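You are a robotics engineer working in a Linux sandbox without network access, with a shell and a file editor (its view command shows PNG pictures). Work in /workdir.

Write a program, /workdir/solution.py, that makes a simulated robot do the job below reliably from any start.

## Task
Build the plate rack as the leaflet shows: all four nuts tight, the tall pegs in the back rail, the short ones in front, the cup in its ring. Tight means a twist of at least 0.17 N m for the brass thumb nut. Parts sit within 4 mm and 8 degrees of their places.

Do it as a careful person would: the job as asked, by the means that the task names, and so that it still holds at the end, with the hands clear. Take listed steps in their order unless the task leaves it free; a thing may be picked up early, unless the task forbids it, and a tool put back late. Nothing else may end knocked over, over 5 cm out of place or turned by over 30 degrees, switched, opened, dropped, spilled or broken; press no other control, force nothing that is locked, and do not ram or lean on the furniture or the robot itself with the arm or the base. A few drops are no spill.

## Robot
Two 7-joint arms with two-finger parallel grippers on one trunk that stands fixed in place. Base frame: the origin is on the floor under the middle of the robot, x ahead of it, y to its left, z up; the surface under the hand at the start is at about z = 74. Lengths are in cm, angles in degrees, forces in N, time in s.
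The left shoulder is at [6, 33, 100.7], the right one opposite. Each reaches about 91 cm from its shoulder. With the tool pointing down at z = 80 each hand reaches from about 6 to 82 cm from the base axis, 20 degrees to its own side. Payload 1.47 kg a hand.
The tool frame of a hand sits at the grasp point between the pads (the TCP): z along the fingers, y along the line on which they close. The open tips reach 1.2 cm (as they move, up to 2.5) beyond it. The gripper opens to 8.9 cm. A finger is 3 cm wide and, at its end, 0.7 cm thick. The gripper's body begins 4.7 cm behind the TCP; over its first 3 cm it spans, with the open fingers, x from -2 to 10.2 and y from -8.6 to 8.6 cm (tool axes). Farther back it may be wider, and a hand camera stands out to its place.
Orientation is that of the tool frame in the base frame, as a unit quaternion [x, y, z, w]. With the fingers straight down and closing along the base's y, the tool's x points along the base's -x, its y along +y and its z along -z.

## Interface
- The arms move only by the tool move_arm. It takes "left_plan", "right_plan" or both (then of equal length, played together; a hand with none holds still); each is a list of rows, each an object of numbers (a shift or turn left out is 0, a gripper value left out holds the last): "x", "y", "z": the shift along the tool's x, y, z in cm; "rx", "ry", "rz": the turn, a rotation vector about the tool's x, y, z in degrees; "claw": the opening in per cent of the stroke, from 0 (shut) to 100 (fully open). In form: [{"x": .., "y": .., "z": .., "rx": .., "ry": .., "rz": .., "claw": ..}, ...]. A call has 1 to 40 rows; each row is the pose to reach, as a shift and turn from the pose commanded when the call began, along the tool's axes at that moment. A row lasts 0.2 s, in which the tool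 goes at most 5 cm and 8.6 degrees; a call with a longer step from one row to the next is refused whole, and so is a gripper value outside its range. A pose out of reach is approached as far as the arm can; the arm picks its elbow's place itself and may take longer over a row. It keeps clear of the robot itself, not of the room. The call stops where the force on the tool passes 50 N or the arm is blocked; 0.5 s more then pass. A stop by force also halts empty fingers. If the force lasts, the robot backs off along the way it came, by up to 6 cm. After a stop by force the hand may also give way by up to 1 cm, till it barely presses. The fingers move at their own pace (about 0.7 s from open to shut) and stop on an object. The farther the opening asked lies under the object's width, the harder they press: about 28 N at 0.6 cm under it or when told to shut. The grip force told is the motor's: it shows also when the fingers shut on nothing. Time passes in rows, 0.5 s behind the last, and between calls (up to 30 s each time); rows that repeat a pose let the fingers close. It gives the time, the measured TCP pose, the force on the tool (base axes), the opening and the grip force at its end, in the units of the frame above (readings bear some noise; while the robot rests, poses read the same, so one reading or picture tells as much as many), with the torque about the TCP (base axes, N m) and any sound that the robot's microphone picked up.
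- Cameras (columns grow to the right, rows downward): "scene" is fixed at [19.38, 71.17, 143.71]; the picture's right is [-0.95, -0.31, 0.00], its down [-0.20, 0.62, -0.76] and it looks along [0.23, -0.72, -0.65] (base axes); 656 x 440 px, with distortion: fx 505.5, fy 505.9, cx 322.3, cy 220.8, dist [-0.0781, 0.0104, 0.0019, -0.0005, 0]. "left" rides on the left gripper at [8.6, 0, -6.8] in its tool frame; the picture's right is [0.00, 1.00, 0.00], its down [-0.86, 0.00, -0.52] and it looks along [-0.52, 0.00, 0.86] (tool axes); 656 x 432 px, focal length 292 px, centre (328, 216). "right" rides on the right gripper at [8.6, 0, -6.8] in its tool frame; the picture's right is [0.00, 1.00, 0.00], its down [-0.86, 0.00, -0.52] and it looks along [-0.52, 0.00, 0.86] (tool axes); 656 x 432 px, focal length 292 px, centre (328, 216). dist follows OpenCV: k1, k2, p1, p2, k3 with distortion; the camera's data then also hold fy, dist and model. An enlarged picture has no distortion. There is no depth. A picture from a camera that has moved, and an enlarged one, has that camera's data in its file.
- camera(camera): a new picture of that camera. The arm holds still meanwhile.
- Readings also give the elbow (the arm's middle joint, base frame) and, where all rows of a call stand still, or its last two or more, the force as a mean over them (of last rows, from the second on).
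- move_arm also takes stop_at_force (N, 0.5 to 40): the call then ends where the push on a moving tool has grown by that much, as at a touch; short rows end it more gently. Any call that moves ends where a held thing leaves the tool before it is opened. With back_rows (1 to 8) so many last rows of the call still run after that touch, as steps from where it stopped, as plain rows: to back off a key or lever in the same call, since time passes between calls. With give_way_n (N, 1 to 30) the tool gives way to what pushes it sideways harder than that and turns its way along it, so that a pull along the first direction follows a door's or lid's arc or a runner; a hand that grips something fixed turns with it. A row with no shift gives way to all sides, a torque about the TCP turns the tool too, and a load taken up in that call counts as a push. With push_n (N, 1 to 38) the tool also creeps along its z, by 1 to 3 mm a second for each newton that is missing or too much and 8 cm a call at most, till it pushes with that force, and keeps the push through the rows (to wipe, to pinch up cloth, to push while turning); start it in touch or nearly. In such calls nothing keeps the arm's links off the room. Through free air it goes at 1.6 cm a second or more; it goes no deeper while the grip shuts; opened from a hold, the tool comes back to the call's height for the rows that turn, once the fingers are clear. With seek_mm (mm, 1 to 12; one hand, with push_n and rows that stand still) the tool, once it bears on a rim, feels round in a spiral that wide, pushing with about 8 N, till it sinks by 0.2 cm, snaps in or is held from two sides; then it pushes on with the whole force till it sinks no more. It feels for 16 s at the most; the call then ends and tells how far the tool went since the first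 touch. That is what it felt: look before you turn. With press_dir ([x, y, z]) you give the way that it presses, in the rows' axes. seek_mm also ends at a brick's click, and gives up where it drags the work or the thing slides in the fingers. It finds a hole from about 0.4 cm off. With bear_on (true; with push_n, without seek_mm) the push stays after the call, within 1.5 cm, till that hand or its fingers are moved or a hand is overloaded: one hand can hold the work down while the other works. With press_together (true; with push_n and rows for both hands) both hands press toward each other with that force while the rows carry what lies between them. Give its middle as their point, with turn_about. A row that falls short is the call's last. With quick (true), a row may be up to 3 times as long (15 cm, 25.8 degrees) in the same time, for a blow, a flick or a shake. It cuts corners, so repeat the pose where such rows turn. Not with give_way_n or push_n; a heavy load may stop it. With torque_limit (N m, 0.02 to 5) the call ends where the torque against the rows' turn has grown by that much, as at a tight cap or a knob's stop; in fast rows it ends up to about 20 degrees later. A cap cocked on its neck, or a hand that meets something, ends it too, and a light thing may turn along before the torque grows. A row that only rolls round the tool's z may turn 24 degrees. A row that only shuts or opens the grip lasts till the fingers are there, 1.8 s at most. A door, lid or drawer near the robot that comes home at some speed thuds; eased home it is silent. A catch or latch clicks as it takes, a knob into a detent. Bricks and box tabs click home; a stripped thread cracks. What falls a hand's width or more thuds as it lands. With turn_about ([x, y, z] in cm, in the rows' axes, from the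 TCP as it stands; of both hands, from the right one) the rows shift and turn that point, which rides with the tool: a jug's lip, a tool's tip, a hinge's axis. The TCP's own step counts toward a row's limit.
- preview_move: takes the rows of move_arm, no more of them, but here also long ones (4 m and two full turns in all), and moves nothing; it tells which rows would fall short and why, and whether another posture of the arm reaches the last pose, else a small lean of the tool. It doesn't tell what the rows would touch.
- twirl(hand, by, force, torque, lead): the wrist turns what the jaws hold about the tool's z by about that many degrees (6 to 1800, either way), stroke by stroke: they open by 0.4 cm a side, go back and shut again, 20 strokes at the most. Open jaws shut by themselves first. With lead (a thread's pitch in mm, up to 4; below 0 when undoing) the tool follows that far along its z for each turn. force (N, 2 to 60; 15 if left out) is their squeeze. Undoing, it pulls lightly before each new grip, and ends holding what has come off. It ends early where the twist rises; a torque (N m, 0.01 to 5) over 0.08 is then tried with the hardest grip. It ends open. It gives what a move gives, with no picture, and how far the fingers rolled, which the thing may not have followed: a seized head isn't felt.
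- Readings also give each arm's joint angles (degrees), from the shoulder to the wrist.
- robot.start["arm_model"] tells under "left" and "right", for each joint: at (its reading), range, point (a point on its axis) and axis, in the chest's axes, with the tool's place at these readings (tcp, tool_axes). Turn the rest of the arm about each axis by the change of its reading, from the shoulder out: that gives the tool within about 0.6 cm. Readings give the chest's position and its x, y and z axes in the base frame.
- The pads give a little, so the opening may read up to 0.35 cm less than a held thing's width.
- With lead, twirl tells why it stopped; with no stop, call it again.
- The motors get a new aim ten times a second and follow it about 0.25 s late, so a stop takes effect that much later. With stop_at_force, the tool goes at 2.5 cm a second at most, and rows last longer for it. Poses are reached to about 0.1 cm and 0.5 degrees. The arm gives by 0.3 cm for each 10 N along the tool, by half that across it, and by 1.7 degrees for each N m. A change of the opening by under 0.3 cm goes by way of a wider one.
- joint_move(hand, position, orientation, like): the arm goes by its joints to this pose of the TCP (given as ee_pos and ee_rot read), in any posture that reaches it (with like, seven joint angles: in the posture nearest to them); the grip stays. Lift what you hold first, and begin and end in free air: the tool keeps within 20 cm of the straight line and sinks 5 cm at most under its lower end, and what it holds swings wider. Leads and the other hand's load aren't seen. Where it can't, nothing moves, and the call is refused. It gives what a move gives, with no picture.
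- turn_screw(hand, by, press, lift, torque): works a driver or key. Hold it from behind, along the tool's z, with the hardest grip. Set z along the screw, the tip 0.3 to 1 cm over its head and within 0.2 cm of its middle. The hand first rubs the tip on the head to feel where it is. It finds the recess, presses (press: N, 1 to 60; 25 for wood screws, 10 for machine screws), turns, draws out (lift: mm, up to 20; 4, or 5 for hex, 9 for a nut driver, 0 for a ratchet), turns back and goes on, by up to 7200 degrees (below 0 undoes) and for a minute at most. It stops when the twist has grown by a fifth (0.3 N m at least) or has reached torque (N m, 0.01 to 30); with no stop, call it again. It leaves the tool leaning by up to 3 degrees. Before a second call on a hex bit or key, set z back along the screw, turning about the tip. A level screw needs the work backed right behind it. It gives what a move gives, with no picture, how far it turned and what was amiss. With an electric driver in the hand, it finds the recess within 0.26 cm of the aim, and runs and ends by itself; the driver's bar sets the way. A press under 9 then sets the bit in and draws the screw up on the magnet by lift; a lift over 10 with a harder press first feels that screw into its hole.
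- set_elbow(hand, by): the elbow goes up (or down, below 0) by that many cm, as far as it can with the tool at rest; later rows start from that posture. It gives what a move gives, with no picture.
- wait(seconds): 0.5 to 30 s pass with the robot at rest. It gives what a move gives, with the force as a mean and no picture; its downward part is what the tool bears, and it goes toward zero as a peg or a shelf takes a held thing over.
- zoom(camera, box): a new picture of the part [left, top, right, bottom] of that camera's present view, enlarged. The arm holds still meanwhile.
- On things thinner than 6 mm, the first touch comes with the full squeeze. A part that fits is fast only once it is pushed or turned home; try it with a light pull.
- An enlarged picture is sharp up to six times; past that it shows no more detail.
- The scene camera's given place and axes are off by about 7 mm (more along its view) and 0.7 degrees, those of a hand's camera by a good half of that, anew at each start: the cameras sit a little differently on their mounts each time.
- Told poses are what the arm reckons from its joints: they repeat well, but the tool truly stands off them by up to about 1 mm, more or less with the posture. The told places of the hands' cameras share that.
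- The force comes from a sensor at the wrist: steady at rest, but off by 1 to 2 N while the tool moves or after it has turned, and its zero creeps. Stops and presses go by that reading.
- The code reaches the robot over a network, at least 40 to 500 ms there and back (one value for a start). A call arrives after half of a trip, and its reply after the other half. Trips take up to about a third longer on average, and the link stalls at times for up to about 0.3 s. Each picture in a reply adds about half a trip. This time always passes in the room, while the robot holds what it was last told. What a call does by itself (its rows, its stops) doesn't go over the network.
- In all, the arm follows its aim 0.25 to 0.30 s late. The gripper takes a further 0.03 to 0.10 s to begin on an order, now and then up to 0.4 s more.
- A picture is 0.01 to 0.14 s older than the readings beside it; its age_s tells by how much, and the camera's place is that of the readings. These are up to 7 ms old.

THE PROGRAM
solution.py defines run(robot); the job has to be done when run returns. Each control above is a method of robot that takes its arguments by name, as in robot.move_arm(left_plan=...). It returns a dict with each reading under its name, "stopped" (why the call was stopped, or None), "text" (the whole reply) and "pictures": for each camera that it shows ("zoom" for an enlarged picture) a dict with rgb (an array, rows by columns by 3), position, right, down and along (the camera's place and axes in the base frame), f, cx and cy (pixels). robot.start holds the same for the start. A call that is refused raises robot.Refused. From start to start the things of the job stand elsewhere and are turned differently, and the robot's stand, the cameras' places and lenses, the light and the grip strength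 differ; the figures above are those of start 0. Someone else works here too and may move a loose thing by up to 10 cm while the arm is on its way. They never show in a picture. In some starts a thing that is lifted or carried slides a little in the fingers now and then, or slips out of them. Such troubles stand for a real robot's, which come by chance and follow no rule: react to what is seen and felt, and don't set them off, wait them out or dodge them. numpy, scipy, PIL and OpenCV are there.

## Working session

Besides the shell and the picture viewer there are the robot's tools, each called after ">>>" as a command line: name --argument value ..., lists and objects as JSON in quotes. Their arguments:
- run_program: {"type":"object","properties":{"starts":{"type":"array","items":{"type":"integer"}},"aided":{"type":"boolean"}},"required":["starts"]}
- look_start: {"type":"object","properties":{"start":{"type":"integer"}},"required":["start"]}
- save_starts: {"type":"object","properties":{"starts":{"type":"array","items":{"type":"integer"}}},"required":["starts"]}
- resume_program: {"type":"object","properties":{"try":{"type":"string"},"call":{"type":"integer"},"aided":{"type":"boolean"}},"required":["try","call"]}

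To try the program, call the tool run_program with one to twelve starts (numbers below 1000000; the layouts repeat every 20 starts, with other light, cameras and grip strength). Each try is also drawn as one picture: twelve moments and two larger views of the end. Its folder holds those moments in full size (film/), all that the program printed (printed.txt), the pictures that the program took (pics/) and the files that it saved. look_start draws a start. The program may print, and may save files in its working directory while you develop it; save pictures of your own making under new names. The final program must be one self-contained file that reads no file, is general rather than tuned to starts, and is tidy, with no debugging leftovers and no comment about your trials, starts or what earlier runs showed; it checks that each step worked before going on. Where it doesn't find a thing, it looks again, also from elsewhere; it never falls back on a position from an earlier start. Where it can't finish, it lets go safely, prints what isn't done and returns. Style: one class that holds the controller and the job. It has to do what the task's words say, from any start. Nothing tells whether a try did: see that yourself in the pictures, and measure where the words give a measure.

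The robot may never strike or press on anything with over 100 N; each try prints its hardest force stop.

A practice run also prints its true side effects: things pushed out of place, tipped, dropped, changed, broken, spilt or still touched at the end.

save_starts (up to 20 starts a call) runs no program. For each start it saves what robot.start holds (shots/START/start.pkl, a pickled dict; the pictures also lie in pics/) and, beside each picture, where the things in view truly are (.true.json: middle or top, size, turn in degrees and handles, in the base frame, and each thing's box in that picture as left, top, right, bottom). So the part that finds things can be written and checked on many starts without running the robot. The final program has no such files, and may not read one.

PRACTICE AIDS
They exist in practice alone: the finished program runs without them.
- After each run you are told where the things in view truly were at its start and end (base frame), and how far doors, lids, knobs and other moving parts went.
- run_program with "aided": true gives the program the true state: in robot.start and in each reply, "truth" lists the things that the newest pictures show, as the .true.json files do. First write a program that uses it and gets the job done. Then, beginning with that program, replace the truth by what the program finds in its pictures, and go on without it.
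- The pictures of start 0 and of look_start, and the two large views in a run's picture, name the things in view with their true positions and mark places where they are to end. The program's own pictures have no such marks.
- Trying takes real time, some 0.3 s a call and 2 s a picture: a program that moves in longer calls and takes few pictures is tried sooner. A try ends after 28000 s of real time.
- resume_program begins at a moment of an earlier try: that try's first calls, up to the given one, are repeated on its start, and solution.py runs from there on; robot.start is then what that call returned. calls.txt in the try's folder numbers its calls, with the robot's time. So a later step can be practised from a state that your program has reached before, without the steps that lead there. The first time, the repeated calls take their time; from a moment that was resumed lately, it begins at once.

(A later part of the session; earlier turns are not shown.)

```bash
cd /workdir && wc -l src/*.py *.py && cat src/vision.py
```

```text
   102 src/collect.py
   692 src/control.py
    50 src/dev.py
   363 src/vision.py
    81 base.py
    40 dv.py
    30 e1.py
    17 e2.py
    22 e3.py
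     9 ed.py
    11 lay.py
     9 lg.py
    66 m1.py
    25 m2.py
    15 m3.py
    11 mk.py
    15 mont.py
    26 show.py
  1108 solution.py
    17 util.py
  2709 total
"""Builds the plate rack: bearers, rails, nuts, tall pegs, short pegs, cup.

Lengths are in cm, angles in degrees.  A pose is a 4 x 4 matrix; a part's own frame has its origin
under the part's middle and x along its length.  A stance is (x, y, z, yaw, tilt) of a hand: yaw is
the heading of its camera side, and tilt leans the fingers toward that side.
"""
from functools import cache
from itertools import combinations, product
from types import SimpleNamespace as Record

import cv2
import numpy as np
from numpy.linalg import inv, norm
from scipy.ndimage import gaussian_filter1d
from scipy.optimize import least_squares
from scipy.spatial import cKDTree
from scipy.spatial.transform import Rotation

# The kit.  The board's origin lies amid its four studs, with x toward the ring.
TABLE = 74.0
BOARD_TOP, NOTCH_FLOOR, STUD_TOP = 1.2, 1.2, 5.5
STUD_X, STUD_Y, RING_X, BOARD_MIDDLE = 11.2, 4.2, 17.6, 4.0
PEG_HOLES, PEG_HOLE_DEPTH = (-6.8, -3.4, 0.0, 3.4, 6.8), 1.65
STAND_SLOTS, STAND_ROWS, STAND_FLOOR = (-7.2, -3.6, 0.0, 3.6, 7.2), {'tall peg': -2.8, 'short peg': 2.8}, 0.4
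SIZE = {'board': (35.4, 15.4, 1.2), 'stand': (18.0, 9.0, 2.4), 'bearer': (14.0, 2.4, 2.0),
        'rail': (25.6, 2.4, 2.0), 'nut': (2.4, 2.4, 1.47), 'cup': (5.6, 5.6, 9.0),
        'tall peg': (1.2, 1.2, 11.5), 'short peg': (1.2, 1.2, 7.0), 'stud': (0.6, 0.6, STUD_TOP),
        'leaflet': (43.0, 11.0, 29.5)}
LEAFLET_LEAN = 0.268

# How the colour inside an edge differs from that outside.
DARK, BLUE, WARM, PALE, ANY = (-.7, -.6, -.3), (-1, 0, 1), (1, 0, -1), (0, .3, .9), (0, 0, 0)


def pose(place=(0, 0, 0), turn=(0, 0, 0)):
    result = np.eye(4)
    result[:3, :3] = Rotation.from_rotvec(np.radians(turn)).as_matrix()
    result[:3, 3] = place
    return result


def place_and_turn(frame):
    return np.r_[frame[:3, 3], Rotation.from_matrix(frame[:3, :3]).as_rotvec(degrees=True)]


def apply(frame, points):
    return np.asarray(points, float) @ frame[:3, :3].T + frame[:3, 3]


def heading(vector):
    return np.degrees(np.arctan2(vector[1], vector[0]))


def wrap(angle, period=360):
    return (angle + period / 2) % period - period / 2


def tool_pose(stance):
    return pose(stance[:3], (0, 0, stance[3])) @ np.diag([1., -1, -1, 1]) @ pose(turn=(0, stance[4], 0))


def corners(xs, ys, zs):
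    return np.array(list(product(xs, ys, zs)), float)


def finger_reach(opening):
    """How far the fingertips stand beyond the TCP."""
    return np.interp(opening, (0, 2.5, 4.5, 6.5, 8.9), (2.5, 2.5, 2.35, 2.0, 1.2))


@cache
def hull(kind):
    """Points round a part, in its own frame."""
    length, width, height = SIZE[kind]
    if length != width:
        rings = [rectangle(-length / 2, length / 2, width / 2, z, ANY, .8, 0) for z in (0, height)]
    else:
        rings = [circle((0, 0, z), width / 2, ANY, 8 + 4 * int(width)) for z in np.linspace(0, height, int(height) + 2)]
    return np.vstack(rings)[:, :3]


# Edge models: each row is a point, the edge's direction (inside to its left) and a colour cue.

def circle(middle, radius, cue, count=24):
    angle = np.arange(count) * 2 * np.pi / count
    cos, sin, zero = np.cos(angle), np.sin(angle), 0 * angle
    return np.c_[np.c_[cos, sin, zero] * radius + middle, -sin, cos, zero, np.tile(cue, (count, 1))]


def line(start, end, cue, step=0.5, spare=0.2):
    way = np.subtract(end, start)
    length = norm(way)
    along = np.linspace(spare, length - spare, max(2, int(length / step)))[:, None]
    return np.c_[start + along * way / length, np.tile(np.r_[way / length, cue], (len(along), 1))]


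def rectangle(x0, x1, half, z, cue, step=0.5, spare=0.3):
    ends = [(x0, -half, z), (x1, -half, z), (x1, half, z), (x0, half, z)]
    return np.vstack([line(ends[i - 1], ends[i], cue, step, spare) for i in range(4)])


def flanks(x, y, radius, z0, z1, eye, cue, step=0.3):
    """The two sides and the near half of the foot of an upright cylinder, as seen from the eye."""
    toward = eye[:2] - (x, y)
    if norm(toward) < 3 * radius:
        return np.empty((0, 9))
    facing, half = np.radians(heading(toward)), np.arccos(radius / norm(toward))
    right, left = [(x + radius * np.cos(a), y + radius * np.sin(a)) for a in (facing + half, facing - half)]
    foot = circle((x, y, z0), radius, cue, 24 if radius > .5 else 12)
    return np.vstack([line((*right, z0), (*right, z1), cue, step), line((*left, z1), (*left, z0), cue, step),
                      foot[(foot[:, :2] - (x, y)) @ toward > .3 * radius * norm(toward)]])


def edges(kind, eye):
    """The edges by which a part is known, as seen from the eye (both in the part's frame)."""
    length, width, height = SIZE[kind]
    if kind == 'rail':
        parts = [circle((x, 0, height - .05), .64, DARK) for x in PEG_HOLES]
        parts += [circle((x, 0, height), .35, DARK, 16) for x in (-STUD_X, STUD_X)]
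        parts += [rectangle(-length / 2, length / 2, width / 2, height, ANY, 1)]
    elif kind == 'bearer':
        holes = np.vstack([circle((x, 0, NOTCH_FLOOR), .35, DARK, 32) for x in (-STUD_Y, STUD_Y)])
        leaves_notch = holes[:, 0] + (eye[0] - holes[:, 0]) * (height - NOTCH_FLOOR) / (eye[2] - NOTCH_FLOOR)
        parts = [holes[abs(abs(leaves_notch) - STUD_Y) < 1.1]]
        parts += [rectangle(a, b, width / 2, height, ANY, .35) for a, b in ((-7, -5.44), (-2.96, 2.96), (5.44, 7))]
    elif kind == 'nut':
        parts = [circle((0, 0, height), .33, DARK), circle((0, 0, height - .05), 1.15, ANY, 32)]
    elif kind == 'cup':
        parts = [circle((0, 0, height), 2.4, DARK, 40), circle((0, 0, height), 2.8, ANY),
                 flanks(0, 0, 2.8, 0, height, eye, ANY, 1)]
    elif kind == 'stand':
        parts = [rectangle(-length / 2, length / 2, width / 2, height, PALE)]
    elif kind == 'leaflet':
        up = np.array([0, LEAFLET_LEAN, 1]) * 12
        left, right = np.array([[-length / 2, 0, 0], [length / 2, 0, 0]])
        parts = [line(left + up, left, PALE), line(left, right, PALE), line(right, right + up, PALE)]
    elif kind == 'board':
        parts = [rectangle(BOARD_MIDDLE - length / 2, BOARD_MIDDLE + length / 2, width / 2, height, BLUE, 1, 1.8),
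                 circle((RING_X, 0, 1.8), 3.27, ANY)]
        parts += [flanks(x, y, .28, BOARD_TOP, STUD_TOP, eye, WARM)
                  for x, y in product((-STUD_X, STUD_X), (-STUD_Y, STUD_Y))]
    else:
        parts = [circle((0, 0, height - .1), .55, ANY, 16), flanks(0, 0, .6, .1, height, eye, WARM)]
    return parts


def project(view, points):
    local = apply(inv(view.camera), points)
    return view.centre + view.f * local[..., :2] / np.maximum(local[..., 2:], .5)


def colours(image, pixels):
    pixels = pixels.astype(np.float32)
    return cv2.remap(image, pixels[..., 0], pixels[..., 1], cv2.INTER_LINEAR, borderMode=cv2.BORDER_REPLICATE)


def cover(view, points):
    """Marks what lies behind these points as hidden."""
    outline = cv2.convexHull(np.clip(project(view, points), -2e4, 2e4).astype(np.int32))
    cv2.fillConvexPoly(view.clear, outline, 0)


def shown(view, pixels):
    height, width = view.clear.shape
    u, v = np.moveaxis(np.clip(pixels + .5, 0, (width - 1, height - 1)).astype(int), -1, 0)
    return view.clear[v, u] > 0


def make_view(picture, tool, mount, opening):
    rgb = picture['rgb'].astype(np.float32)
    view = Record(rgb=rgb, tool=tool, camera=tool @ mount, f=picture['f'],
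                  centre=np.array([picture['cx'], picture['cy']]) - .5, clear=np.zeros(rgb.shape[:2], np.uint8))
    view.clear[4:-4, 4:-4] = 1
    tip, inner = finger_reach(opening), opening / 2 - .15
    for side in (-1, 1):
        pad = np.vstack([corners((-1.6, 1.6), (inner, inner + .9), (tip,)),
                         corners((-1.6, 1.6), (inner, inner + 1.5), (tip - 4,))])
        link = np.vstack([corners((-1.6, 1.6), (inner, inner + 2), (tip - 4,)),
                          corners((-1.9, 1.9), (1, inner + 4.5), (tip - 7, -8))])
        for points in (pad, link):
            cover(view, apply(tool, points * (1, side, 1)))
    return view


def match_edges(view, model, frame, reach):
    """Seeks each model edge in the picture, up to reach cm across it."""
    points = apply(frame, model[:, :3])
    pixels = project(view, points)
    seen = shown(view, pixels)
    if seen.sum() < 8:
        return None
    model, points, pixels = model[seen], points[seen], pixels[seen]
    tangent = project(view, points + .01 * model[:, 3:6] @ frame[:3, :3].T) - pixels
    tangent /= norm(tangent, axis=1, keepdims=True) + 1e-12
    inward = tangent[:, ::-1] * (1, -1)
    scale = view.f / apply(inv(view.camera), points)[:, 2]
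    span = np.maximum(reach * scale, 2.5)
    blur = max(.6, .012 * np.median(scale), np.median(span) / 12)
    step = blur / 1.5
    count = int(np.percentile(span, 80) / step) + 5
    offsets = np.arange(-count, count + 1) * step
    across = pixels[:, None] + offsets[:, None] * inward[:, None]
    lanes = np.array([colours(view.rgb, across + s * blur * tangent[:, None]) for s in (-2, -1, 0, 1, 2)])
    lanes *= 3.8 / (lanes.mean(axis=(0, 2, 3), keepdims=True) + 30)
    slope = gaussian_filter1d(lanes.mean(axis=0), 1.5, axis=1, order=1)
    slope_along = gaussian_filter1d(lanes[3:].sum(axis=0) - lanes[:2].sum(axis=0), 1.5, axis=1) / 9
    cue = model[:, 6:]
    strength = np.where(cue.any(axis=1, keepdims=True), np.einsum('nkc,nc->nk', slope, cue), norm(slope, axis=2))
    before, here, after = strength[:, :-2], strength[:, 1:-1], strength[:, 2:]
    window = np.maximum(1 - (offsets[1:-1] / (1.2 * span[:, None])) ** 2, 0)
    merit = here * window * (here > before) * (here >= after)
    best = np.arange(len(model)), merit.argmax(axis=1)
    bend = np.minimum(before[best] - 2 * here[best] + after[best], -1e-9)
    shift = offsets[1:-1][best[1]] + step * np.clip((before[best] - after[best]) / (2 * bend), -1, 1)
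    shift += np.clip(slope[best].mean(axis=1), -.7, .7)  # light bleeds over an edge's dark side
    parallel = abs(np.sum(slope[best] * slope_along[best], axis=1)) < .45 * np.sum(slope[best] ** 2, axis=1)
    return Record(points=model[:, :3], pixels=pixels + shift[:, None] * inward, inward=inward, scale=scale,
                  weight=np.clip((merit[best] - .025) / .06, 0, 1) * np.where(parallel, 1, .15), seen=seen)


def misfit(view, frame, match):
    """How far the matched edges lie from the model's, in pixels."""
    return np.sum((match.pixels - project(view, apply(frame, match.points))) * match.inward, axis=1)


def fit(view, kind, frame, loose=(1, 1, 0, 0, 0, 10), reaches=(.6, .3, .15, .1)):
    """Moves a part's pose onto its edges; loose says how far each of its six freedoms may be off."""
    basis, change = np.diag(loose)[np.nonzero(loose)], 0.
    change = np.zeros(len(basis))

    def moved(amounts):
        return frame @ pose(*(amounts @ basis).reshape(2, 3))

    for reach in reaches:
        eye = apply(inv(moved(change)), view.camera[:3, 3])
        match = match_edges(view, np.vstack(edges(kind, eye)), moved(change), reach)
        if match is None:
            return Record(pose=frame, share=0, seen=0, match=None)
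        noise = np.hypot(.4, .025 * match.scale)
        for narrowing in (1, .6, .35):
            error = misfit(view, moved(change), match)
            slopes = np.column_stack([(error - misfit(view, moved(change + 1e-3 * unit), match)) * 1e3
                                      for unit in np.eye(len(basis))])
            limit = np.maximum(narrowing * reach * match.scale, noise)
            weighted = slopes.T * match.weight / (1 + (error / limit) ** 2) ** 2 / (2 * limit) ** 2
            change += np.linalg.solve(weighted @ slopes + np.eye(len(basis)), weighted @ error - change)
    match.good = (abs(misfit(view, moved(change), match)) < 2.5 * noise) & (match.weight > .2)
    return Record(pose=moved(change), share=match.good.mean(), seen=match.seen.mean(), match=match)


def plan_slopes(view, z, cue, cell, blur):
    """The picture laid onto a level: the places of its cells and the cue's slope, at most 1 long."""
    middle = view.camera[:2, 3] + view.camera[:2, 2] * (view.camera[2, 3] - z)
    span = np.arange(-1, 1, cell / min(45, 1.5 * (view.camera[2, 3] - z))) * min(45, 1.5 * (view.camera[2, 3] - z))
    places = np.stack(np.broadcast_arrays(middle[0] + span, middle[1] + span[:, None], z), axis=-1)
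    pixels = project(view, places)
    tone = cv2.GaussianBlur(np.log(colours(view.rgb, pixels) + 20) @ np.float32(cue), (0, 0), blur)
    slope = np.stack(np.gradient(tone)[::-1], axis=-1) * 2.5 * blur
    return places, slope / (norm(slope, axis=2, keepdims=True) + .08) * shown(view, pixels)[..., None]


def outline_score(slope, model, cell):
    """How well the slopes point into an outline, for each place of it."""
    half = int(abs(model[:, :2]).max() / cell) + 2
    kernel = np.zeros((2 * half + 1, 2 * half + 1, 2), np.float32)
    column, row = np.round(model[:, :2].T / cell).astype(int) + half
    np.add.at(kernel, (row, column), np.c_[-model[:, 4], model[:, 3]] / len(model))
    return sum(cv2.filter2D(slope[..., i], -1, kernel[..., i], borderType=cv2.BORDER_CONSTANT) for i in (0, 1))


def peaks(score, least, apart):
    found = np.argwhere((score > least) & (score >= cv2.dilate(score, np.ones((apart, apart)))))
    return sorted(map(tuple, found), key=lambda cell: -score[cell])


def dark_rounds(view, z, radius):
    """Middles of dark round openings on a level, the clearest first."""
    cell = .09 if radius < 1 else .14
    places, slope = plan_slopes(view, z, DARK, cell, 1.2)
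    score = outline_score(slope, circle((0, 0, 0), radius, DARK, 96), cell)
    return [places[at] for at in peaks(score, .5, 9)[:40]]


def outlines(view, model, yaws):
    """Poses on the table at which a large level outline may lie."""
    places, slope = plan_slopes(view, TABLE + model[0, 2], model[0, 6:], .35, 1.3)
    scores = []
    for yaw in yaws:
        turn = pose(turn=(0, 0, yaw))
        scores.append(outline_score(slope, np.c_[apply(turn, model[:, :3]), apply(turn, model[:, 3:6])], .35))
    best = np.take(yaws, np.argmax(scores, axis=0))
    return [pose((*places[at][:2], TABLE), (0, 0, best[at])) for at in peaks(np.max(scores, axis=0), .3, 9)[:4]]


def guesses(view, kind, level):
    """Rough poses at which a part of this kind may stand on a level."""
    length, width, height = SIZE[kind]
    if kind == 'leaflet':
        foot = line((-length / 2, 0, 0), (length / 2, 0, 0), PALE, .3)
        return [frame @ pose((x, 0, 0)) for frame in outlines(view, foot, range(-120, -58, 2)) for x in range(-4, 5)]
    if kind in ('board', 'stand'):
        top = rectangle(-length / 2, length / 2, width / 2, height, BLUE if kind == 'board' else PALE, .3)
        origin = pose((-BOARD_MIDDLE if kind == 'board' else 0, 0, 0))
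        return [frame @ pose(turn=(0, 0, yaw)) @ origin
                for frame in outlines(view, top, range(0, 180, 3)) for yaw in (0, 180)]
    if kind in ('nut', 'cup'):
        return [pose((x, y, level)) for x, y, _ in dark_rounds(view, level + height, .33 if kind == 'nut' else 2.4)]
    z, radius, apart = (height, .64, 13.6) if kind == 'rail' else (NOTCH_FLOOR, .35, 2 * STUD_Y)
    return [pose((*(a + b)[:2] / 2, level), (0, 0, heading(b - a)))
            for a, b in combinations(dark_rounds(view, level + z, radius), 2) if abs(norm(b - a) / apart - 1) < .05]


def right_colour(view, kind, frame):
    """Whether the top of a supposed part has the tint of its material."""
    radius, least, most = {'nut': (.75, (.72, .2), (1.1, 1.1)), 'cup': (2.6, (.6, .2), (1, .8)),
                           'stand': (1.5, (.85, .7), (1.2, 1.3)), 'leaflet': (0, (.85, .7), (1.2, 1.3))}.get(kind, (1, 0, 9))
    spots = line((-15, .3, 1.1), (15, .3, 1.1), ANY) if kind == 'leaflet' else circle((0, 0, SIZE[kind][2]), radius, ANY)
    pixels = project(view, apply(frame, spots[:, :3]))
    colour = np.median(colours(view.rgb, pixels[None])[0], axis=0) + 1
    return np.all(colour[1:] / colour[0] > least) and np.all(colour[1:] / colour[0] < most)


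def upright_freedom(kind, height=0.):
    """The freedoms of a part that stands on something level."""
    return 1, 1, height, 0, 0, 0 if SIZE[kind][0] == SIZE[kind][1] else 10


def convincing(kind, result, seen=.5):
    return result.seen > seen and result.share > CONVINCING_SHARE[kind]


def detect(view, kind, level=TABLE, height_doubt=0.):
    """Poses of all parts of a kind that the view shows, the clearest first."""
    fits = [fit(view, kind, guess, upright_freedom(kind, height_doubt)) for guess in guesses(view, kind, level)]
    found = []
    for one in sorted(fits, key=lambda one: -one.share * one.seen):
        apart = all(norm(one.pose[:2, 3] - other[:2, 3]) > .9 * SIZE[kind][1] for other in found)
        if apart and convincing(kind, one) and right_colour(view, kind, one.pose):
            found.append(pose((*one.pose[:2, 3], level), (0, 0, heading(one.pose[:, 0]))))
    return found


CONVINCING_SHARE = {'board': .62, 'stand': .55, 'leaflet': .6, 'bearer': .76, 'rail': .76, 'nut': .78, 'cup': .76,
                    'tall peg': .45, 'short peg': .45}
NOMINAL_MOUNT = pose((8.65, 0, -6.76), (0, -31.13, 0)) @ pose(turn=(0, 0, 90))


def refine_mount(mount, sightings, rails):
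    """Solves for a camera's mount and the rails' poses from (view, rail number, matched edges)."""
    def unpack(values):
        return (mount @ pose(values[:3], values[3:6]),
                [rail @ pose((x, y, 0), (0, 0, yaw)) for rail, (x, y, yaw) in zip(rails, values[6:].reshape(-1, 3))])

    def errors(values):
        trial_mount, trial_rails = unpack(values)
        result = []
        for view, number, match in sightings:
            view.camera = view.tool @ trial_mount
            result.append((misfit(view, trial_rails[number], match) / match.scale)[match.good])
        return np.concatenate(result + [values[:6] * .1])

    solution = least_squares(errors, np.zeros(6 + 3 * len(rails)), loss='soft_l1', f_scale=.05)
    return (*unpack(solution.x), solution.fun[:-6].std())
```

```bash
cd /workdir && cat src/control.py
```

```text
# The arm and the hand.
STROKE = 8.9
NEAREST_WRIST, FARTHEST_WRIST = 15.5, 63.3
BARS, PEGS = ('bearer', 'rail'), ('tall peg', 'short peg')
# How high over its seat a part first meets its studs, its hole or its ring.
ENTRY = {'bearer': 4.3, 'rail': 3.1, 'nut': 1.1, 'tall peg': PEG_HOLE_DEPTH, 'short peg': PEG_HOLE_DEPTH, 'cup': .6}
PLAY = {'bearer': .9, 'rail': .9, 'nut': .9, 'tall peg': .9, 'short peg': .9, 'cup': 1.4}
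NUT_PITCH, NUT_TORQUE = .1, .28


@cache
def hand_boxes(opening):
    """Boxes (low corner, high corner) that hold the fingers, the gripper and its camera, in tool axes."""
    tip, half = finger_reach(opening), opening / 2
    knuckle = max(5.5, half + 4.15)
    boxes = [((-2, -knuckle, -11), (2, knuckle, -4.7)), ((-4, -5.2, -30), (4, 5.2, -8.5)),
             ((6.5, -2.1, -10.5), (10.5, 2.1, -5.3)), ((3, -1.5, -15), (8, 1.5, -8))]
    for side, (thick, z0, z1) in product((-1, 1), ((.8, tip - 1.8, tip), (1.3, tip - 3.8, tip - 1.8),
                                                   (2.4, tip - 5, tip - 3.8), (3.3, -5, tip - 5))):
        y0, y1 = sorted((side * half, side * (half + thick)))
        boxes.append(((-1.5, y0, z0), (1.5, y1, z1)))
    return np.array(boxes)


@cache
def hand_corners(opening):
    return np.vstack([corners(*box.T) for box in hand_boxes(opening)])


def grip_stance(kind, frame, yaw, tilt, off_middle=0.):
    """The stance in which the fingers hold a standing part."""
    sin, cos = np.sin(np.radians(tilt)), np.cos(np.radians(tilt))
    height = max(SIZE[kind][2] - 1, .35 + 2.5 * cos + 1.5 * abs(sin))
    return np.r_[frame[:3, 3] + apply(pose(turn=(0, 0, yaw)), (off_middle, 0, height)), yaw, tilt]


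def steps(start, end, stride=4., turn=7.5):
    """Stances from just after start to end, one for each row."""
    way = np.subtract(end, start)
    count = int(max(norm(way[:3]) / stride, norm(way[3:]) / turn)) + 1
    return list(np.linspace(start, end, count + 1)[1:])


def raised(stance, by):
    return stance + np.array([0, 0, by, 0, 0])


def rack_plan():
    """The parts in the leaflet's order, each with its seat in the board's frame."""
    rail_top = BOARD_TOP + NOTCH_FLOOR + SIZE['rail'][2]
    plan = [('bearer', pose((x, 0, BOARD_TOP), (0, 0, 90))) for x in (STUD_X, -STUD_X)]
    plan += [('rail', pose((0, y, BOARD_TOP + NOTCH_FLOOR))) for y in (STUD_Y, -STUD_Y)]
    plan += [('nut', pose((x, y, rail_top))) for y in (-STUD_Y, STUD_Y) for x in (-STUD_X, STUD_X)]
    plan += [(kind, pose((x, y, rail_top - PEG_HOLE_DEPTH))) for kind, y in zip(PEGS, (STUD_Y, -STUD_Y)) for x in PEG_HOLES]
    plan += [('cup', pose((RING_X, 0, BOARD_TOP)))]
    return [Record(kind=kind, local=local, done=False) for kind, local in plan]


class RackBuilder:
    """Finds the kit's parts with the hand cameras and fits them one by one.

    A step that goes wrong raises LookupError and is tried anew; RuntimeError ends the job.
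    """

    def __init__(self, robot):
        self.robot = robot
        self.reading = dict(robot.start)
        self.shoulders = {hand: np.add(robot.start['chest position'], model['point'][0])
                          for hand, model in robot.start['arm_model'].items() if hand in ('left', 'right')}
        self.mounts = {}
        self.hand = 'right'
        self.aim = self.stance = None
        self.take_bearings()
        self.board = self.leaflet = self.stand = None
        self.loose = {kind: [] for kind in ENTRY}
        self.filled_slots = {kind: list(STAND_SLOTS) for kind in PEGS}
        self.seats = rack_plan()
        self.held = None

    # Readings and moves

    def call(self, control, **arguments):
        reply = getattr(self.robot, control)(**arguments)
        self.reading.update(reply)
        return reply

    def read(self, name):
        return self.reading[f'{self.hand}_{name}']

    def tool(self):
        return pose(self.read('ee_pos'), Rotation.from_quat(self.read('ee_rot')).as_rotvec(degrees=True))

    def bearing(self, place, hand=None):
        return heading(place[:3] - self.shoulders[hand or self.hand])

    def wrist_roll(self):
        """The last joint's angle, counted the same way round as the yaw."""
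        return self.read('joint angles')[6] * (1 if self.hand == 'left' else -1)

    def take_bearings(self):
        """Takes the measured pose as the commanded one."""
        self.aim = tool = self.tool()
        rough_yaw = self.bearing(tool[:, 3]) + self.wrist_roll()
        yaw = rough_yaw + wrap(heading((-tool[1, 1], tool[0, 1])) - rough_yaw)
        self.stance = np.r_[tool[:3, 3], yaw, heading((-tool[2, 2], tool[2, 0]))]

    def play(self, stances, openings=(), **options):
        """Moves through stances, one a row, and keeps track of the commanded pose; tells why it stopped."""
        while stances:
            count = 1
            while count < min(40, len(stances)) and abs(stances[count][3] - self.stance[3]) < 172:
                count += 1
            rows = []
            for stance in stances[:count]:
                aim = self.aim.copy() if np.allclose(stance[3:], self.stance[3:]) else tool_pose(stance)
                aim[:3, 3] = stance[:3]
                rows.append(dict(zip(('x', 'y', 'z', 'rx', 'ry', 'rz'), place_and_turn(inv(self.aim) @ aim).tolist())))
            for row, opening in zip(rows, openings):
                row['claw'] = min(100., 100 * float(opening) / STROKE)
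            stopped = self.call('move_arm', **{f'{self.hand}_plan': rows}, **options)['stopped']
            if stopped and "row's line" in stopped and np.allclose(stances[count - 1][3:], self.stance[3:]):
                way = stances[count - 1][:3] - self.stance[:3]
                self.stance[:3] += way * (way @ (self.tool()[:3, 3] - self.stance[:3])) / (way @ way + 1e-9)
                self.aim[:3, 3] = self.stance[:3]
            elif stopped:
                self.take_bearings()
            if stopped:
                return stopped
            self.aim, self.stance = aim, stances[count - 1].copy()
            stances, openings = stances[count:], openings[count:]
        return None

    def glide(self, stances, opening=None):
        """Moves through free air and makes sure that the hand got there with what it holds."""
        stopped = self.play(stances + stances[-1:] * 2, () if opening is None else (opening,))
        self.check_hold()
        if stopped:
            raise LookupError(f'the arm was held up on its way ({stopped})')
        error = place_and_turn(inv(self.aim) @ self.tool())
        if norm(error[:3]) > .25 or norm(error[3:]) > .9:
            self.take_bearings()
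        else:
            self.aim = self.aim @ pose(.4 * error[:3], .2 * error[3:])
            self.stance[:3] = self.aim[:3, 3]
        return norm(error[:3]) < 1 and norm(error[3:]) < 3

    def lower(self, by, force=6, stride=.25, gentle=0.):
        """Goes straight down, the first stretch of it gently, until something pushes back."""
        middle, end = raised(self.stance, -gentle), raised(self.stance, -by)
        return self.play(steps(self.stance, middle, .08) + steps(middle, end, stride) + [end], stop_at_force=force)

    def set_opening(self, opening):
        self.play([self.stance] * 2, (opening,))

    def check_hold(self):
        if self.held and self.read('opening') < SIZE[self.held.kind][1] - .55:
            kind, self.held = self.held.kind, None
            raise LookupError(f'the {kind} slipped out of the fingers')

    def part_pose(self):
        return self.tool() @ self.held.grip

    # What stands where, and how to get round it

    def things(self):
        """(kind, pose) of all that is known to stand on the table, the board aside."""
        found = [(kind, frame) for kind, frames in self.loose.items() for frame in frames]
        if self.board is not None:
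            found += [(seat.kind, self.board @ seat.local) for seat in self.seats if seat.done]
            found += [('stud', self.board @ pose((x, y, 0))) for x in (-STUD_X, STUD_X) for y in (-STUD_Y, STUD_Y)]
        if self.stand is not None:
            found += [('stand', self.stand)]
            found += [(kind, self.slot_pose(kind, slot)) for kind in PEGS for slot in self.filled_slots[kind]]
        return found

    def slot_pose(self, kind, slot):
        return self.stand @ pose((slot, STAND_ROWS[kind], STAND_FLOOR))

    def others(self, kind=None, frame=None):
        return [(other, at) for other, at in self.things() if other != kind or norm(at[:2, 3] - frame[:2, 3]) > 1]

    def obstacles(self, kind=None, frame=None):
        """Points on all known things but the given one."""
        return np.vstack([apply(at, hull(other)) for other, at in self.others(kind, frame)] + [np.zeros((1, 3))])

    def room_behind(self, stance, opening):
        """How far the hand stays off the leaflet and the wall, which is no nearer than the leaflet's stand is deep."""
        points = apply(tool_pose(stance), hand_corners(opening))
        if self.held:
            points = np.vstack([points, apply(tool_pose(stance) @ self.held.grip, hull(self.held.kind))])
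        if self.leaflet is None:
            return (self.board[0, 3] + 14 if self.board is not None else 55) - points[:, 0].max()
        width, depth, height = SIZE['leaflet']
        x, y, z = apply(inv(self.leaflet), points).T
        beside = np.maximum(abs(x) - width / 2 - .5, 0) + np.maximum(z - height - .5, 0)
        return min((LEAFLET_LEAN * z - y + 2 * beside).min(), self.leaflet[0, 3] + depth - points[:, 0].max())

    def stretch(self, stance, hand=None):
        """The distance from the shoulder to the wrist."""
        tool = tool_pose(stance)
        way = apply(tool, (0, 0, -24.7)) - self.shoulders[hand or self.hand]
        along = way @ tool[:3, 2]
        return np.hypot(along, norm(way - along * tool[:3, 2]) - 7.6)

    def strain(self, stance, opening, obstacles, hand=None):
        """What speaks against a stance: reach, wrist roll and nearness to other things."""
        stretch, roll = self.stretch(stance, hand), abs(stance[3] - self.bearing(stance, hand))
        near = obstacles[norm(obstacles - stance[:3], axis=1) < 17]
        local, boxes = apply(inv(tool_pose(stance)), near)[:, None], hand_boxes(opening)
        outside = np.maximum(boxes[:, 0] - local, local - boxes[:, 1])
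        gap = (norm(np.maximum(outside, 0), axis=2) + np.minimum(outside.max(axis=2), 0)).min(initial=9)
        behind = self.room_behind(stance, opening)
        excess = np.maximum([stretch - 53, stretch - 61.5, 24 - stretch, 17 - stretch, roll - 90, roll - 135,
                             1.5 - gap, .3 - gap, 2.5 - behind, .8 - behind], 0)
        return np.sum((excess / (6, .2, 5, .5, 25, 3, .8, .08, 1.2, .08)) ** 2)

    def unwound(self, stance, hand=None):
        """The same stance, with the yaw that the wrist can roll to."""
        bearing = self.bearing(stance, hand)
        return np.r_[stance[:3], bearing + wrap(stance[3] - bearing), stance[4]]

    def within_reach(self, stance, opening, margin):
        """The stance, shifted on its level as far as the arm's length and the wall demand."""
        stance = stance.copy()
        stance[0] -= max(0, margin - self.room_behind(stance, opening))
        outward = stance[:2] - self.shoulders[self.hand][:2]
        for _ in range(3):
            stretch = self.stretch(stance)
            stance[:2] += outward / norm(outward) * (np.clip(stretch, NEAREST_WRIST, FARTHEST_WRIST) - stretch)
        return stance

    def travel_height(self, start, end, opening):
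        """The TCP's height at which the hand and its load pass over everything between two stances."""
        obstacles, height = self.obstacles(), 0
        load = hand_corners(opening)
        if self.held:
            load = np.vstack([load, apply(self.held.grip, hull(self.held.kind))[::3]])
        tree = cKDTree(obstacles[:, :2])
        for stance in steps(start, end, 2., 12.):
            points = apply(tool_pose(stance), load)
            for point, near in zip(points, tree.query_ball_point(points[:, :2], 3.5)):
                top = obstacles[near, 2].max(initial=TABLE + STUD_TOP)
                height = max(height, top + 1.8 + stance[2] - point[2])
        return height

    def travel(self, goal, opening=None):
        """Goes up, across and down to a stance."""
        width = round(max(self.read('opening'), opening or 0), 1)
        for _ in range(2):
            start = self.stance.copy()
            height = self.travel_height(start, goal, width) if norm((goal - start)[[0, 1, 3, 4]]) > 1.5 else 0
            up, over = raised(start, max(0, height - start[2])), raised(goal, max(0, height - goal[2]))
            path = steps(start, up, 2.5) + steps(up, over, 3.5) + steps(over, goal, 2.5)
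            ends = [(end[:3], self.room_behind(end, width)) for end in (start, goal)]
            stances = [start]
            for stance in path:
                margin = min([2.5] + [room + .3 * max(0, norm(stance[:3] - end) - 4) for end, room in ends])
                stances += steps(stances[-1], self.within_reach(stance, width, margin), 4.6, 8.)
            arrived = self.glide(stances[1:], opening)
            if not arrived or abs(self.wrist_roll() - self.stance[3] + self.bearing(self.stance)) > 25:
                if self.stretch(self.stance) > 30:
                    self.call('set_elbow', hand=self.hand, by=25)
                    self.check_hold()
            if arrived:
                return
            self.take_bearings()
        raise LookupError('the arm did not get to where it was sent')

    def park(self):
        side = np.sign(self.shoulders[self.hand][1])
        self.travel(raised(self.stance, max(0, 104 - self.stance[2])))
        self.travel(np.array([32, 60 * side, 106, 46 * side, 0]))

    def use(self, hand):
        """Makes this the working hand; the other one goes out of its way."""
        if hand != self.hand:
            self.park()
            self.hand = hand
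            self.take_bearings()

    # Looking

    def look(self, points=None):
        """A view from the working hand, enlarged round the given points."""
        mount = self.mounts.get(self.hand, NOMINAL_MOUNT)
        whole = self.robot.start['pictures'][self.hand]
        size = np.array(whole['rgb'].shape[1::-1])
        half = size / 2
        if points is not None:
            pixels = np.clip(project(make_view(whole, self.tool(), mount, 0), points), 0, size)
            half = size / 2 * np.clip(((np.ptp(pixels, axis=0) + 24) / size).max(), 1 / 6, 1)
            middle = np.clip((pixels.min(axis=0) + pixels.max(axis=0)) / 2, half, size - half)
        if half[0] > .45 * size[0]:
            picture = self.robot.camera(camera=self.hand)['pictures'][self.hand]
        else:
            box = np.r_[middle - half, middle + half].round().astype(int).tolist()
            picture = self.robot.zoom(camera=self.hand, box=box)['pictures']['zoom']
        return make_view(picture, self.tool(), mount, self.read('opening'))
< truncated lines 301-420 >
...p'))
        self.take_stock(self.view_from_above(middle + (-6, 26, 0), 33, 75), ('bearer', 'rail', 'cup'))

    def seat_in(self, view, seat):
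        """The pose of a seat, measured in a view."""
        board = fit(self.unhidden(view, 'board', self.board), 'board', self.board, upright_freedom('board', .05))
        if not convincing('board', board, .1):
            return None
        self.board = pose((*board.pose[:2, 3], TABLE), (0, 0, heading(board.pose[:, 0])))
        if seat.kind in BARS or seat.kind == 'cup':
            return board.pose @ seat.local
        local = pose((0, seat.local[1, 3], BOARD_TOP + NOTCH_FLOOR))
        rail = fit(self.unhidden(view, 'rail', self.board @ local), 'rail', board.pose @ local, (.3, .3, .05, 0, 0, .5))
        return rail.pose @ inv(local) @ seat.local if convincing('rail', rail, .1) else None

    def measure_grip(self):
        """Finds how the held part sits between the fingers."""
        kind, grip = self.held.kind, self.held.grip
        view = self.look(apply(self.part_pose(), np.vstack([hull(kind) + (0, 0, z) for z in (-.7, 0)])))
        for other, at in self.things():
            if other == 'stud' and kind in BARS and self.part_pose()[2, 3] < TABLE + STUD_TOP - 1:
                cover(view, apply(at, hull(other) * (1.5, 1.5, 1.03)))
        freedom = (.3, .1, .1, .3 if kind in PEGS else 0, 1, .3 if kind in BARS else 0)
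        best = fit(view, kind, view.tool @ grip, freedom, (.4, .2, .1, .06))
        if best.share < .8:
            for x, z, pitch in product((0, -.7, .7), (0, .7, 1.4), (0, -5, 5, -11, 11, -18, 18)):
                trial = fit(view, kind, view.tool @ pose((x, 0, z), (0, pitch, 0)) @ grip,
                            np.multiply(freedom, (3, 1, 8, 1, 5, 1)), (.6, .4, .2, .1, .06))
                if trial.share * trial.seen > best.share * best.seen + .05:
                    best = trial
        log('grip', kind, 'change', place_and_turn(inv(view.tool @ grip) @ best.pose), best.share, best.seen)  #D
        if not convincing(kind, best, .3):
            raise LookupError(f'the {kind} does not sit in the fingers as it should')
        self.held.grip = inv(view.tool) @ best.pose

    # Picking and placing

    def choose_grip(self, kind, frame, target, hands):
        """The hand and the stances with which a part is best taken from frame to target."""
        opening = SIZE[kind][1] + PLAY[kind]
        obstacles, choices = self.obstacles(kind, frame), []
        shifts = (0, -2, 2, -4.5) if kind in BARS else (0,)
        for hand, tilt, shift in product(hands, range(0, 49, 8), shifts):
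            cost, stances = (tilt / 18) ** 2 + abs(shift) / 2 + (hand != self.hand) + (hand not in self.mounts), []
            for at in (frame, target):
                options = []
                for turn in (0, 180) if kind in BARS else range(0, 360, 15):
                    stance = self.unwound(grip_stance(kind, at, heading(at[:, 0]) + turn, tilt, shift), hand)
                    wish = abs(stance[3] - stances[0][3]) / 200 + abs(wrap(turn, 180)) / 60 if stances else 0
                    options.append((self.strain(stance, opening, obstacles, hand) * (1.5 if stances else 1) + wish, stance))
                strain, stance = min(options, key=lambda option: option[0])
                cost, stances = cost + strain, stances + [stance]
            choices.append(Record(cost=cost, hand=hand, pick=stances[0], place=stances[1], shift=shift))
        return min(choices, key=lambda choice: choice.cost)

    def next_part(self, kind):
        """The pose of the part of this kind that is to be taken next."""
        if kind in PEGS:
            if self.stand is None:
                self.find_stand()
            frames = [self.slot_pose(kind, slot) for slot in self.filled_slots[kind]]
            if not frames:
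                raise RuntimeError(f'no {kind} is left in the stand')
        else:
            frames = self.loose[kind] or self.search(kind, lambda view: self.take_stock(view, [kind]))
        return min(frames, key=lambda frame: norm(frame[:2, 3] - self.shoulders['left'][:2]))

    def look_closely(self, kind, frame):
        """The pose of a part that is about to be picked, seen from right above it."""
        if kind in PEGS:
            view = self.look(apply(self.stand, hull('stand') * 1.1))
            stand = fit(self.unhidden(view, 'stand', self.stand), 'stand', self.stand, upright_freedom('stand'))
            if convincing('stand', stand, .25):
                frame, self.stand = stand.pose @ inv(self.stand) @ frame, stand.pose
                return frame
            self.find_stand()
        else:
            view = self.look(apply(frame, hull(kind) * (1 + 4 / np.array(SIZE[kind]))))
            result = fit(self.unhidden(view, kind, frame), kind, frame, upright_freedom(kind))
            self.loose[kind] = [other for other in self.loose[kind] if other is not frame]
            if convincing(kind, result, .4):
                return result.pose
            self.search(kind, lambda view: self.take_stock(view, [kind]), [frame[:3, 3]])
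        raise LookupError(f'the {kind} was not where it had been seen')

    def pick(self, kind, target):
        """Takes up a part in such a way that it can be set down at target."""
        frame = self.next_part(kind)
        plan = self.choose_grip(kind, frame, target, self.shoulders if kind in PEGS else ['left'])
        log('plan', kind, plan.hand, plan.cost, plan.pick, plan.place, plan.shift)  #D
        self.use(plan.hand)
        if self.hand not in self.mounts:
            self.calibrate([self.board @ seat.local for seat in self.seats if seat.kind == 'rail'])
        width, opening = SIZE[kind][1], SIZE[kind][1] + PLAY[kind]
        self.travel(raised(plan.pick, 6.5), opening)
        seen = self.look_closely(kind, frame)
        turn = wrap(heading(seen[:, 0]) - heading(frame[:, 0])) if kind in BARS else 0
        stance = grip_stance(kind, seen, plan.pick[3] + turn, plan.pick[4], plan.shift)
        depth = .5 + seen[2, 3] + SIZE[kind][2] - apply(tool_pose(stance), hand_corners(opening))[:, 2].min()
        self.glide(steps(self.stance, raised(stance, depth), 1.5))
        if self.lower(depth, 7, .4) and self.stance[2] > stance[2] + .4:
            raise LookupError(f'the fingers met something on their way down to the {kind}')
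        self.set_opening(0)
        if kind in PEGS:
            self.filled_slots[kind].remove(min(self.filled_slots[kind], key=lambda slot: norm(self.slot_pose(kind, slot) - seen)))
        if abs(self.read('opening') - width) > .45:
            self.set_opening(opening)
            raise LookupError(f'the fingers did not get hold of the {kind}')
        upright = pose(seen[:3, 3], (0, 0, stance[3]))
        grip = inv(self.tool()) @ upright
        self.held = Record(kind=kind, source=upright, pick=stance, place=plan.place,
                           grip=pose((grip[0, 3], 0, grip[2, 3])) @ inv(tool_pose((0, 0, 0, 0, stance[4]))))

    def carrying_stance(self, target, yaw):
        """The stance that stands the held part upright on target."""
        grip = self.held.grip
        stance = np.r_[0, 0, 0, yaw, heading((-grip[2, 2], grip[0, 2]))]
        if self.held.kind in BARS:
            stance[3] += wrap(heading(target[:, 0]) - heading((tool_pose(stance) @ grip)[:, 0]), 180)
        stance[:3] = target[:3, 3] - (tool_pose(stance) @ grip)[:3, 3]
        return stance

    def bring(self, target, height):
        """Holds the part exactly over target."""
        goal = raised(self.carrying_stance(target, self.stance[3]), height)
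        if abs(goal[3] - self.stance[3]) < .1 and abs(goal[4] - self.stance[4]) < .7:
            goal[3:] = self.stance[3:]
        over = raised(goal, max(0, self.stance[2] - goal[2]))
        self.glide(steps(self.stance, over, 1.5, 4.) + steps(over, goal, 1.))
        for _ in range(3):
            part = self.part_pose()
            error = target[:3, 3] + (0, 0, height) - part[:3, 3]
            turn = wrap(heading(target[:, 0]) - heading(part[:, 0]), 180) if self.held.kind == 'rail' else 0
            log('bring', error, turn)  #D
            if norm(error[:2]) < .05 and abs(error[2]) < .15 and abs(turn) < .22:
                return
            self.play([self.stance + np.r_[.8 * error, .8 * turn * (abs(turn) > .22), 0]] * 2)

    def over_seat(self, seat):
        """Carries the part to where the camera sees both it and its seat; gives the seat's pose."""
        kind = seat.kind
        for _ in range(3):
            target = self.board @ seat.local
            stance = self.carrying_stance(target, self.held.place[3])
            back = apply(inv(self.board), stance[:3] + tool_pose((0, 0, 0, stance[3], 0))[:3, 0]) - apply(inv(self.board), stance[:3])
            x, y = seat.local[:2, 3]
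            spot = {'bearer': (.7 * x, 0), 'rail': (5 * back[0], 0), 'cup': (x + 7 * back[0], 7 * back[1]),
                    'nut': (x + 2.5 * back[0], y + 2.5 * back[1])}.get(kind, (np.clip(x, -5, 5) + 3 * back[0], 2 * back[1]))
            stance[:3] += apply(self.board, (*spot, STUD_TOP + 2.2)) - target[:3, 3]
            stance[2] = max(stance[2], self.travel_height(stance, stance, SIZE[kind][1]) if kind == 'cup' else 0)
            self.travel(stance)
            self.measure_grip()
            target = self.seat_in(self.look(), seat)
            if target is not None:
                return target
            self.find_board()
        raise LookupError(f'the place for the {kind} is not to be seen')

    def gap(self, target):
        """How far the held part stands over its seat."""
        self.check_hold()
        return self.part_pose()[2, 3] - target[2, 3]

    def feel_for_seat(self, force):
        self.play([self.stance] * 3, push_n=force, seek_mm=3, press_dir=(-self.aim[2, :3]).tolist())
        self.take_bearings()

    def let_go(self):
        kind, self.held = self.held.kind, None
        self.set_opening(SIZE[kind][1] + PLAY[kind])

    def insert(self, seat):
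        """Sets the held part onto its studs, or into its hole or ring."""
        kind, entry = seat.kind, ENTRY[seat.kind]
        home = .8 if kind == 'nut' else .25
        for _ in range(4):
            target = self.over_seat(seat)
            self.bring(target, entry + .3)
            self.lower(entry + .45, 6, .2, .6)
            log('gap', kind, self.gap(target), (self.part_pose() - target)[:2, 3])  #D
            if self.gap(target) > home:
                self.feel_for_seat(8)
                log('gap after seek', kind, self.gap(target), (self.part_pose() - target)[:2, 3])  #D
            if self.gap(target) < home:
                self.measure_grip()
                log('gap seen', kind, self.gap(target), (self.part_pose() - target)[:2, 3])  #D
                if self.gap(target) < home + .2:
                    return target
            self.play(steps(self.stance, raised(self.stance, entry + 1 - self.gap(target)), .6))
        raise LookupError(f'the {kind} did not go into its place')

    def turning_range(self):
        """The widest span of yaw through which the hand may roll where it stands."""
        obstacles, free = self.obstacles(), []
        obstacles = obstacles[obstacles[:, 2] > self.stance[2]]
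        for yaw in self.stance[3] - self.wrist_roll() + np.arange(-160, 161, 5):
            stance = np.r_[self.stance[:3], yaw, 0]
            points = apply(tool_pose(stance), hand_corners(3.3))
            crowded = len(obstacles) and cKDTree(obstacles).query(points)[0].min() < 2
            if self.room_behind(stance, 3.3) > 1.2 and not crowded:
                free.append(yaw)
        spans = np.split(free, np.nonzero(np.diff(free) > 6)[0] + 1)
        span = min(spans, key=lambda span: abs(span - self.stance[3]).min(initial=999))
        if len(span) < 10:
            raise RuntimeError('there is no room to turn the nut')
        return span[0], span[-1]

    def screw_down(self):
        """Runs the held nut down its stud and tightens it."""
        axis, opening = self.part_pose()[:3, 3], SIZE['nut'][1] + PLAY['nut']
        low, high = self.turning_range()
        self.let_go()
        floor = TABLE + BOARD_TOP + NOTCH_FLOOR + SIZE['rail'][2] + 2.85
        height, turned = max(floor, axis[2] + 2.85), 0
        log('screw', low, high, axis, height)  #D
        while turned < 12 * 360:
            start = np.r_[axis[:2], height, min(high, low + 170), 0]
            centred = np.r_[start[:3], self.stance[3], 0]
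            self.play(steps(self.stance, centred, 1., 4.) + steps(centred, start, 4., 22.) + [start])
            self.play([self.stance], (0,))
            height = max(floor, height - NUT_PITCH * (start[3] - low) / 360)
            stopped = self.play(steps(start, np.r_[axis[:2], height, low, 0], 4., 22.), torque_limit=.12)
            turned += start[3] - self.stance[3]
            self.play([self.stance], (opening,))
            if stopped:
                break
        log('turned', turned)  #D
        middle = np.r_[self.stance[:3], low + 55, 0]
        self.glide(steps(self.stance, middle))
        reply = self.call('twirl', hand=self.hand, by=40, lead=10 * NUT_PITCH, torque=NUT_TORQUE)
        self.take_bearings()
        self.set_opening(opening)

    def check_seated(self, seat, target):
        """Makes sure by a look that the part just let go sits in its place."""
        kind = seat.kind
        view = self.look(apply(target, hull(kind) * (1 + 2 / np.array(SIZE[kind]))))
        result = fit(self.unhidden(view, kind, target), kind, target, (.3, .3, .3, 0, 1 if kind in BARS else 0, 1))
        log('seated', kind, place_and_turn(inv(target) @ result.pose), result.share, result.seen)  #D

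    def fit_part(self, seat):
        if not self.held:
            self.pick(seat.kind, self.board @ seat.local)
        target = self.insert(seat)
        if seat.kind == 'nut':
            self.screw_down()
        else:
            self.let_go()
        self.glide(steps(self.stance, raised(self.stance, 4.5), 1.5))
        self.check_seated(seat, target)
        seat.done = True

    def persist(self, step, *arguments):
        for _ in range(5):
            try:
                return step(*arguments)
            except LookupError as trouble:
                if type(trouble) is not LookupError: raise  #D
                print(f'Trying again: {trouble}.')
                log('TROUBLE', trouble)  #D
        raise RuntimeError('a step went wrong time and again')

    def build(self):
        try:
            if not self.mounts:  #D
                self.persist(self.survey)
            for seat in self.seats:
                if seat.done: continue  #D
                self.checkpoint()  #D
                self.persist(self.fit_part, seat)
        except (RuntimeError, self.robot.Refused) as trouble:
            print(f'Stopped: {trouble}. Not done:', ', '.join(seat.kind for seat in self.seats if not seat.done))
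        self.park()
```

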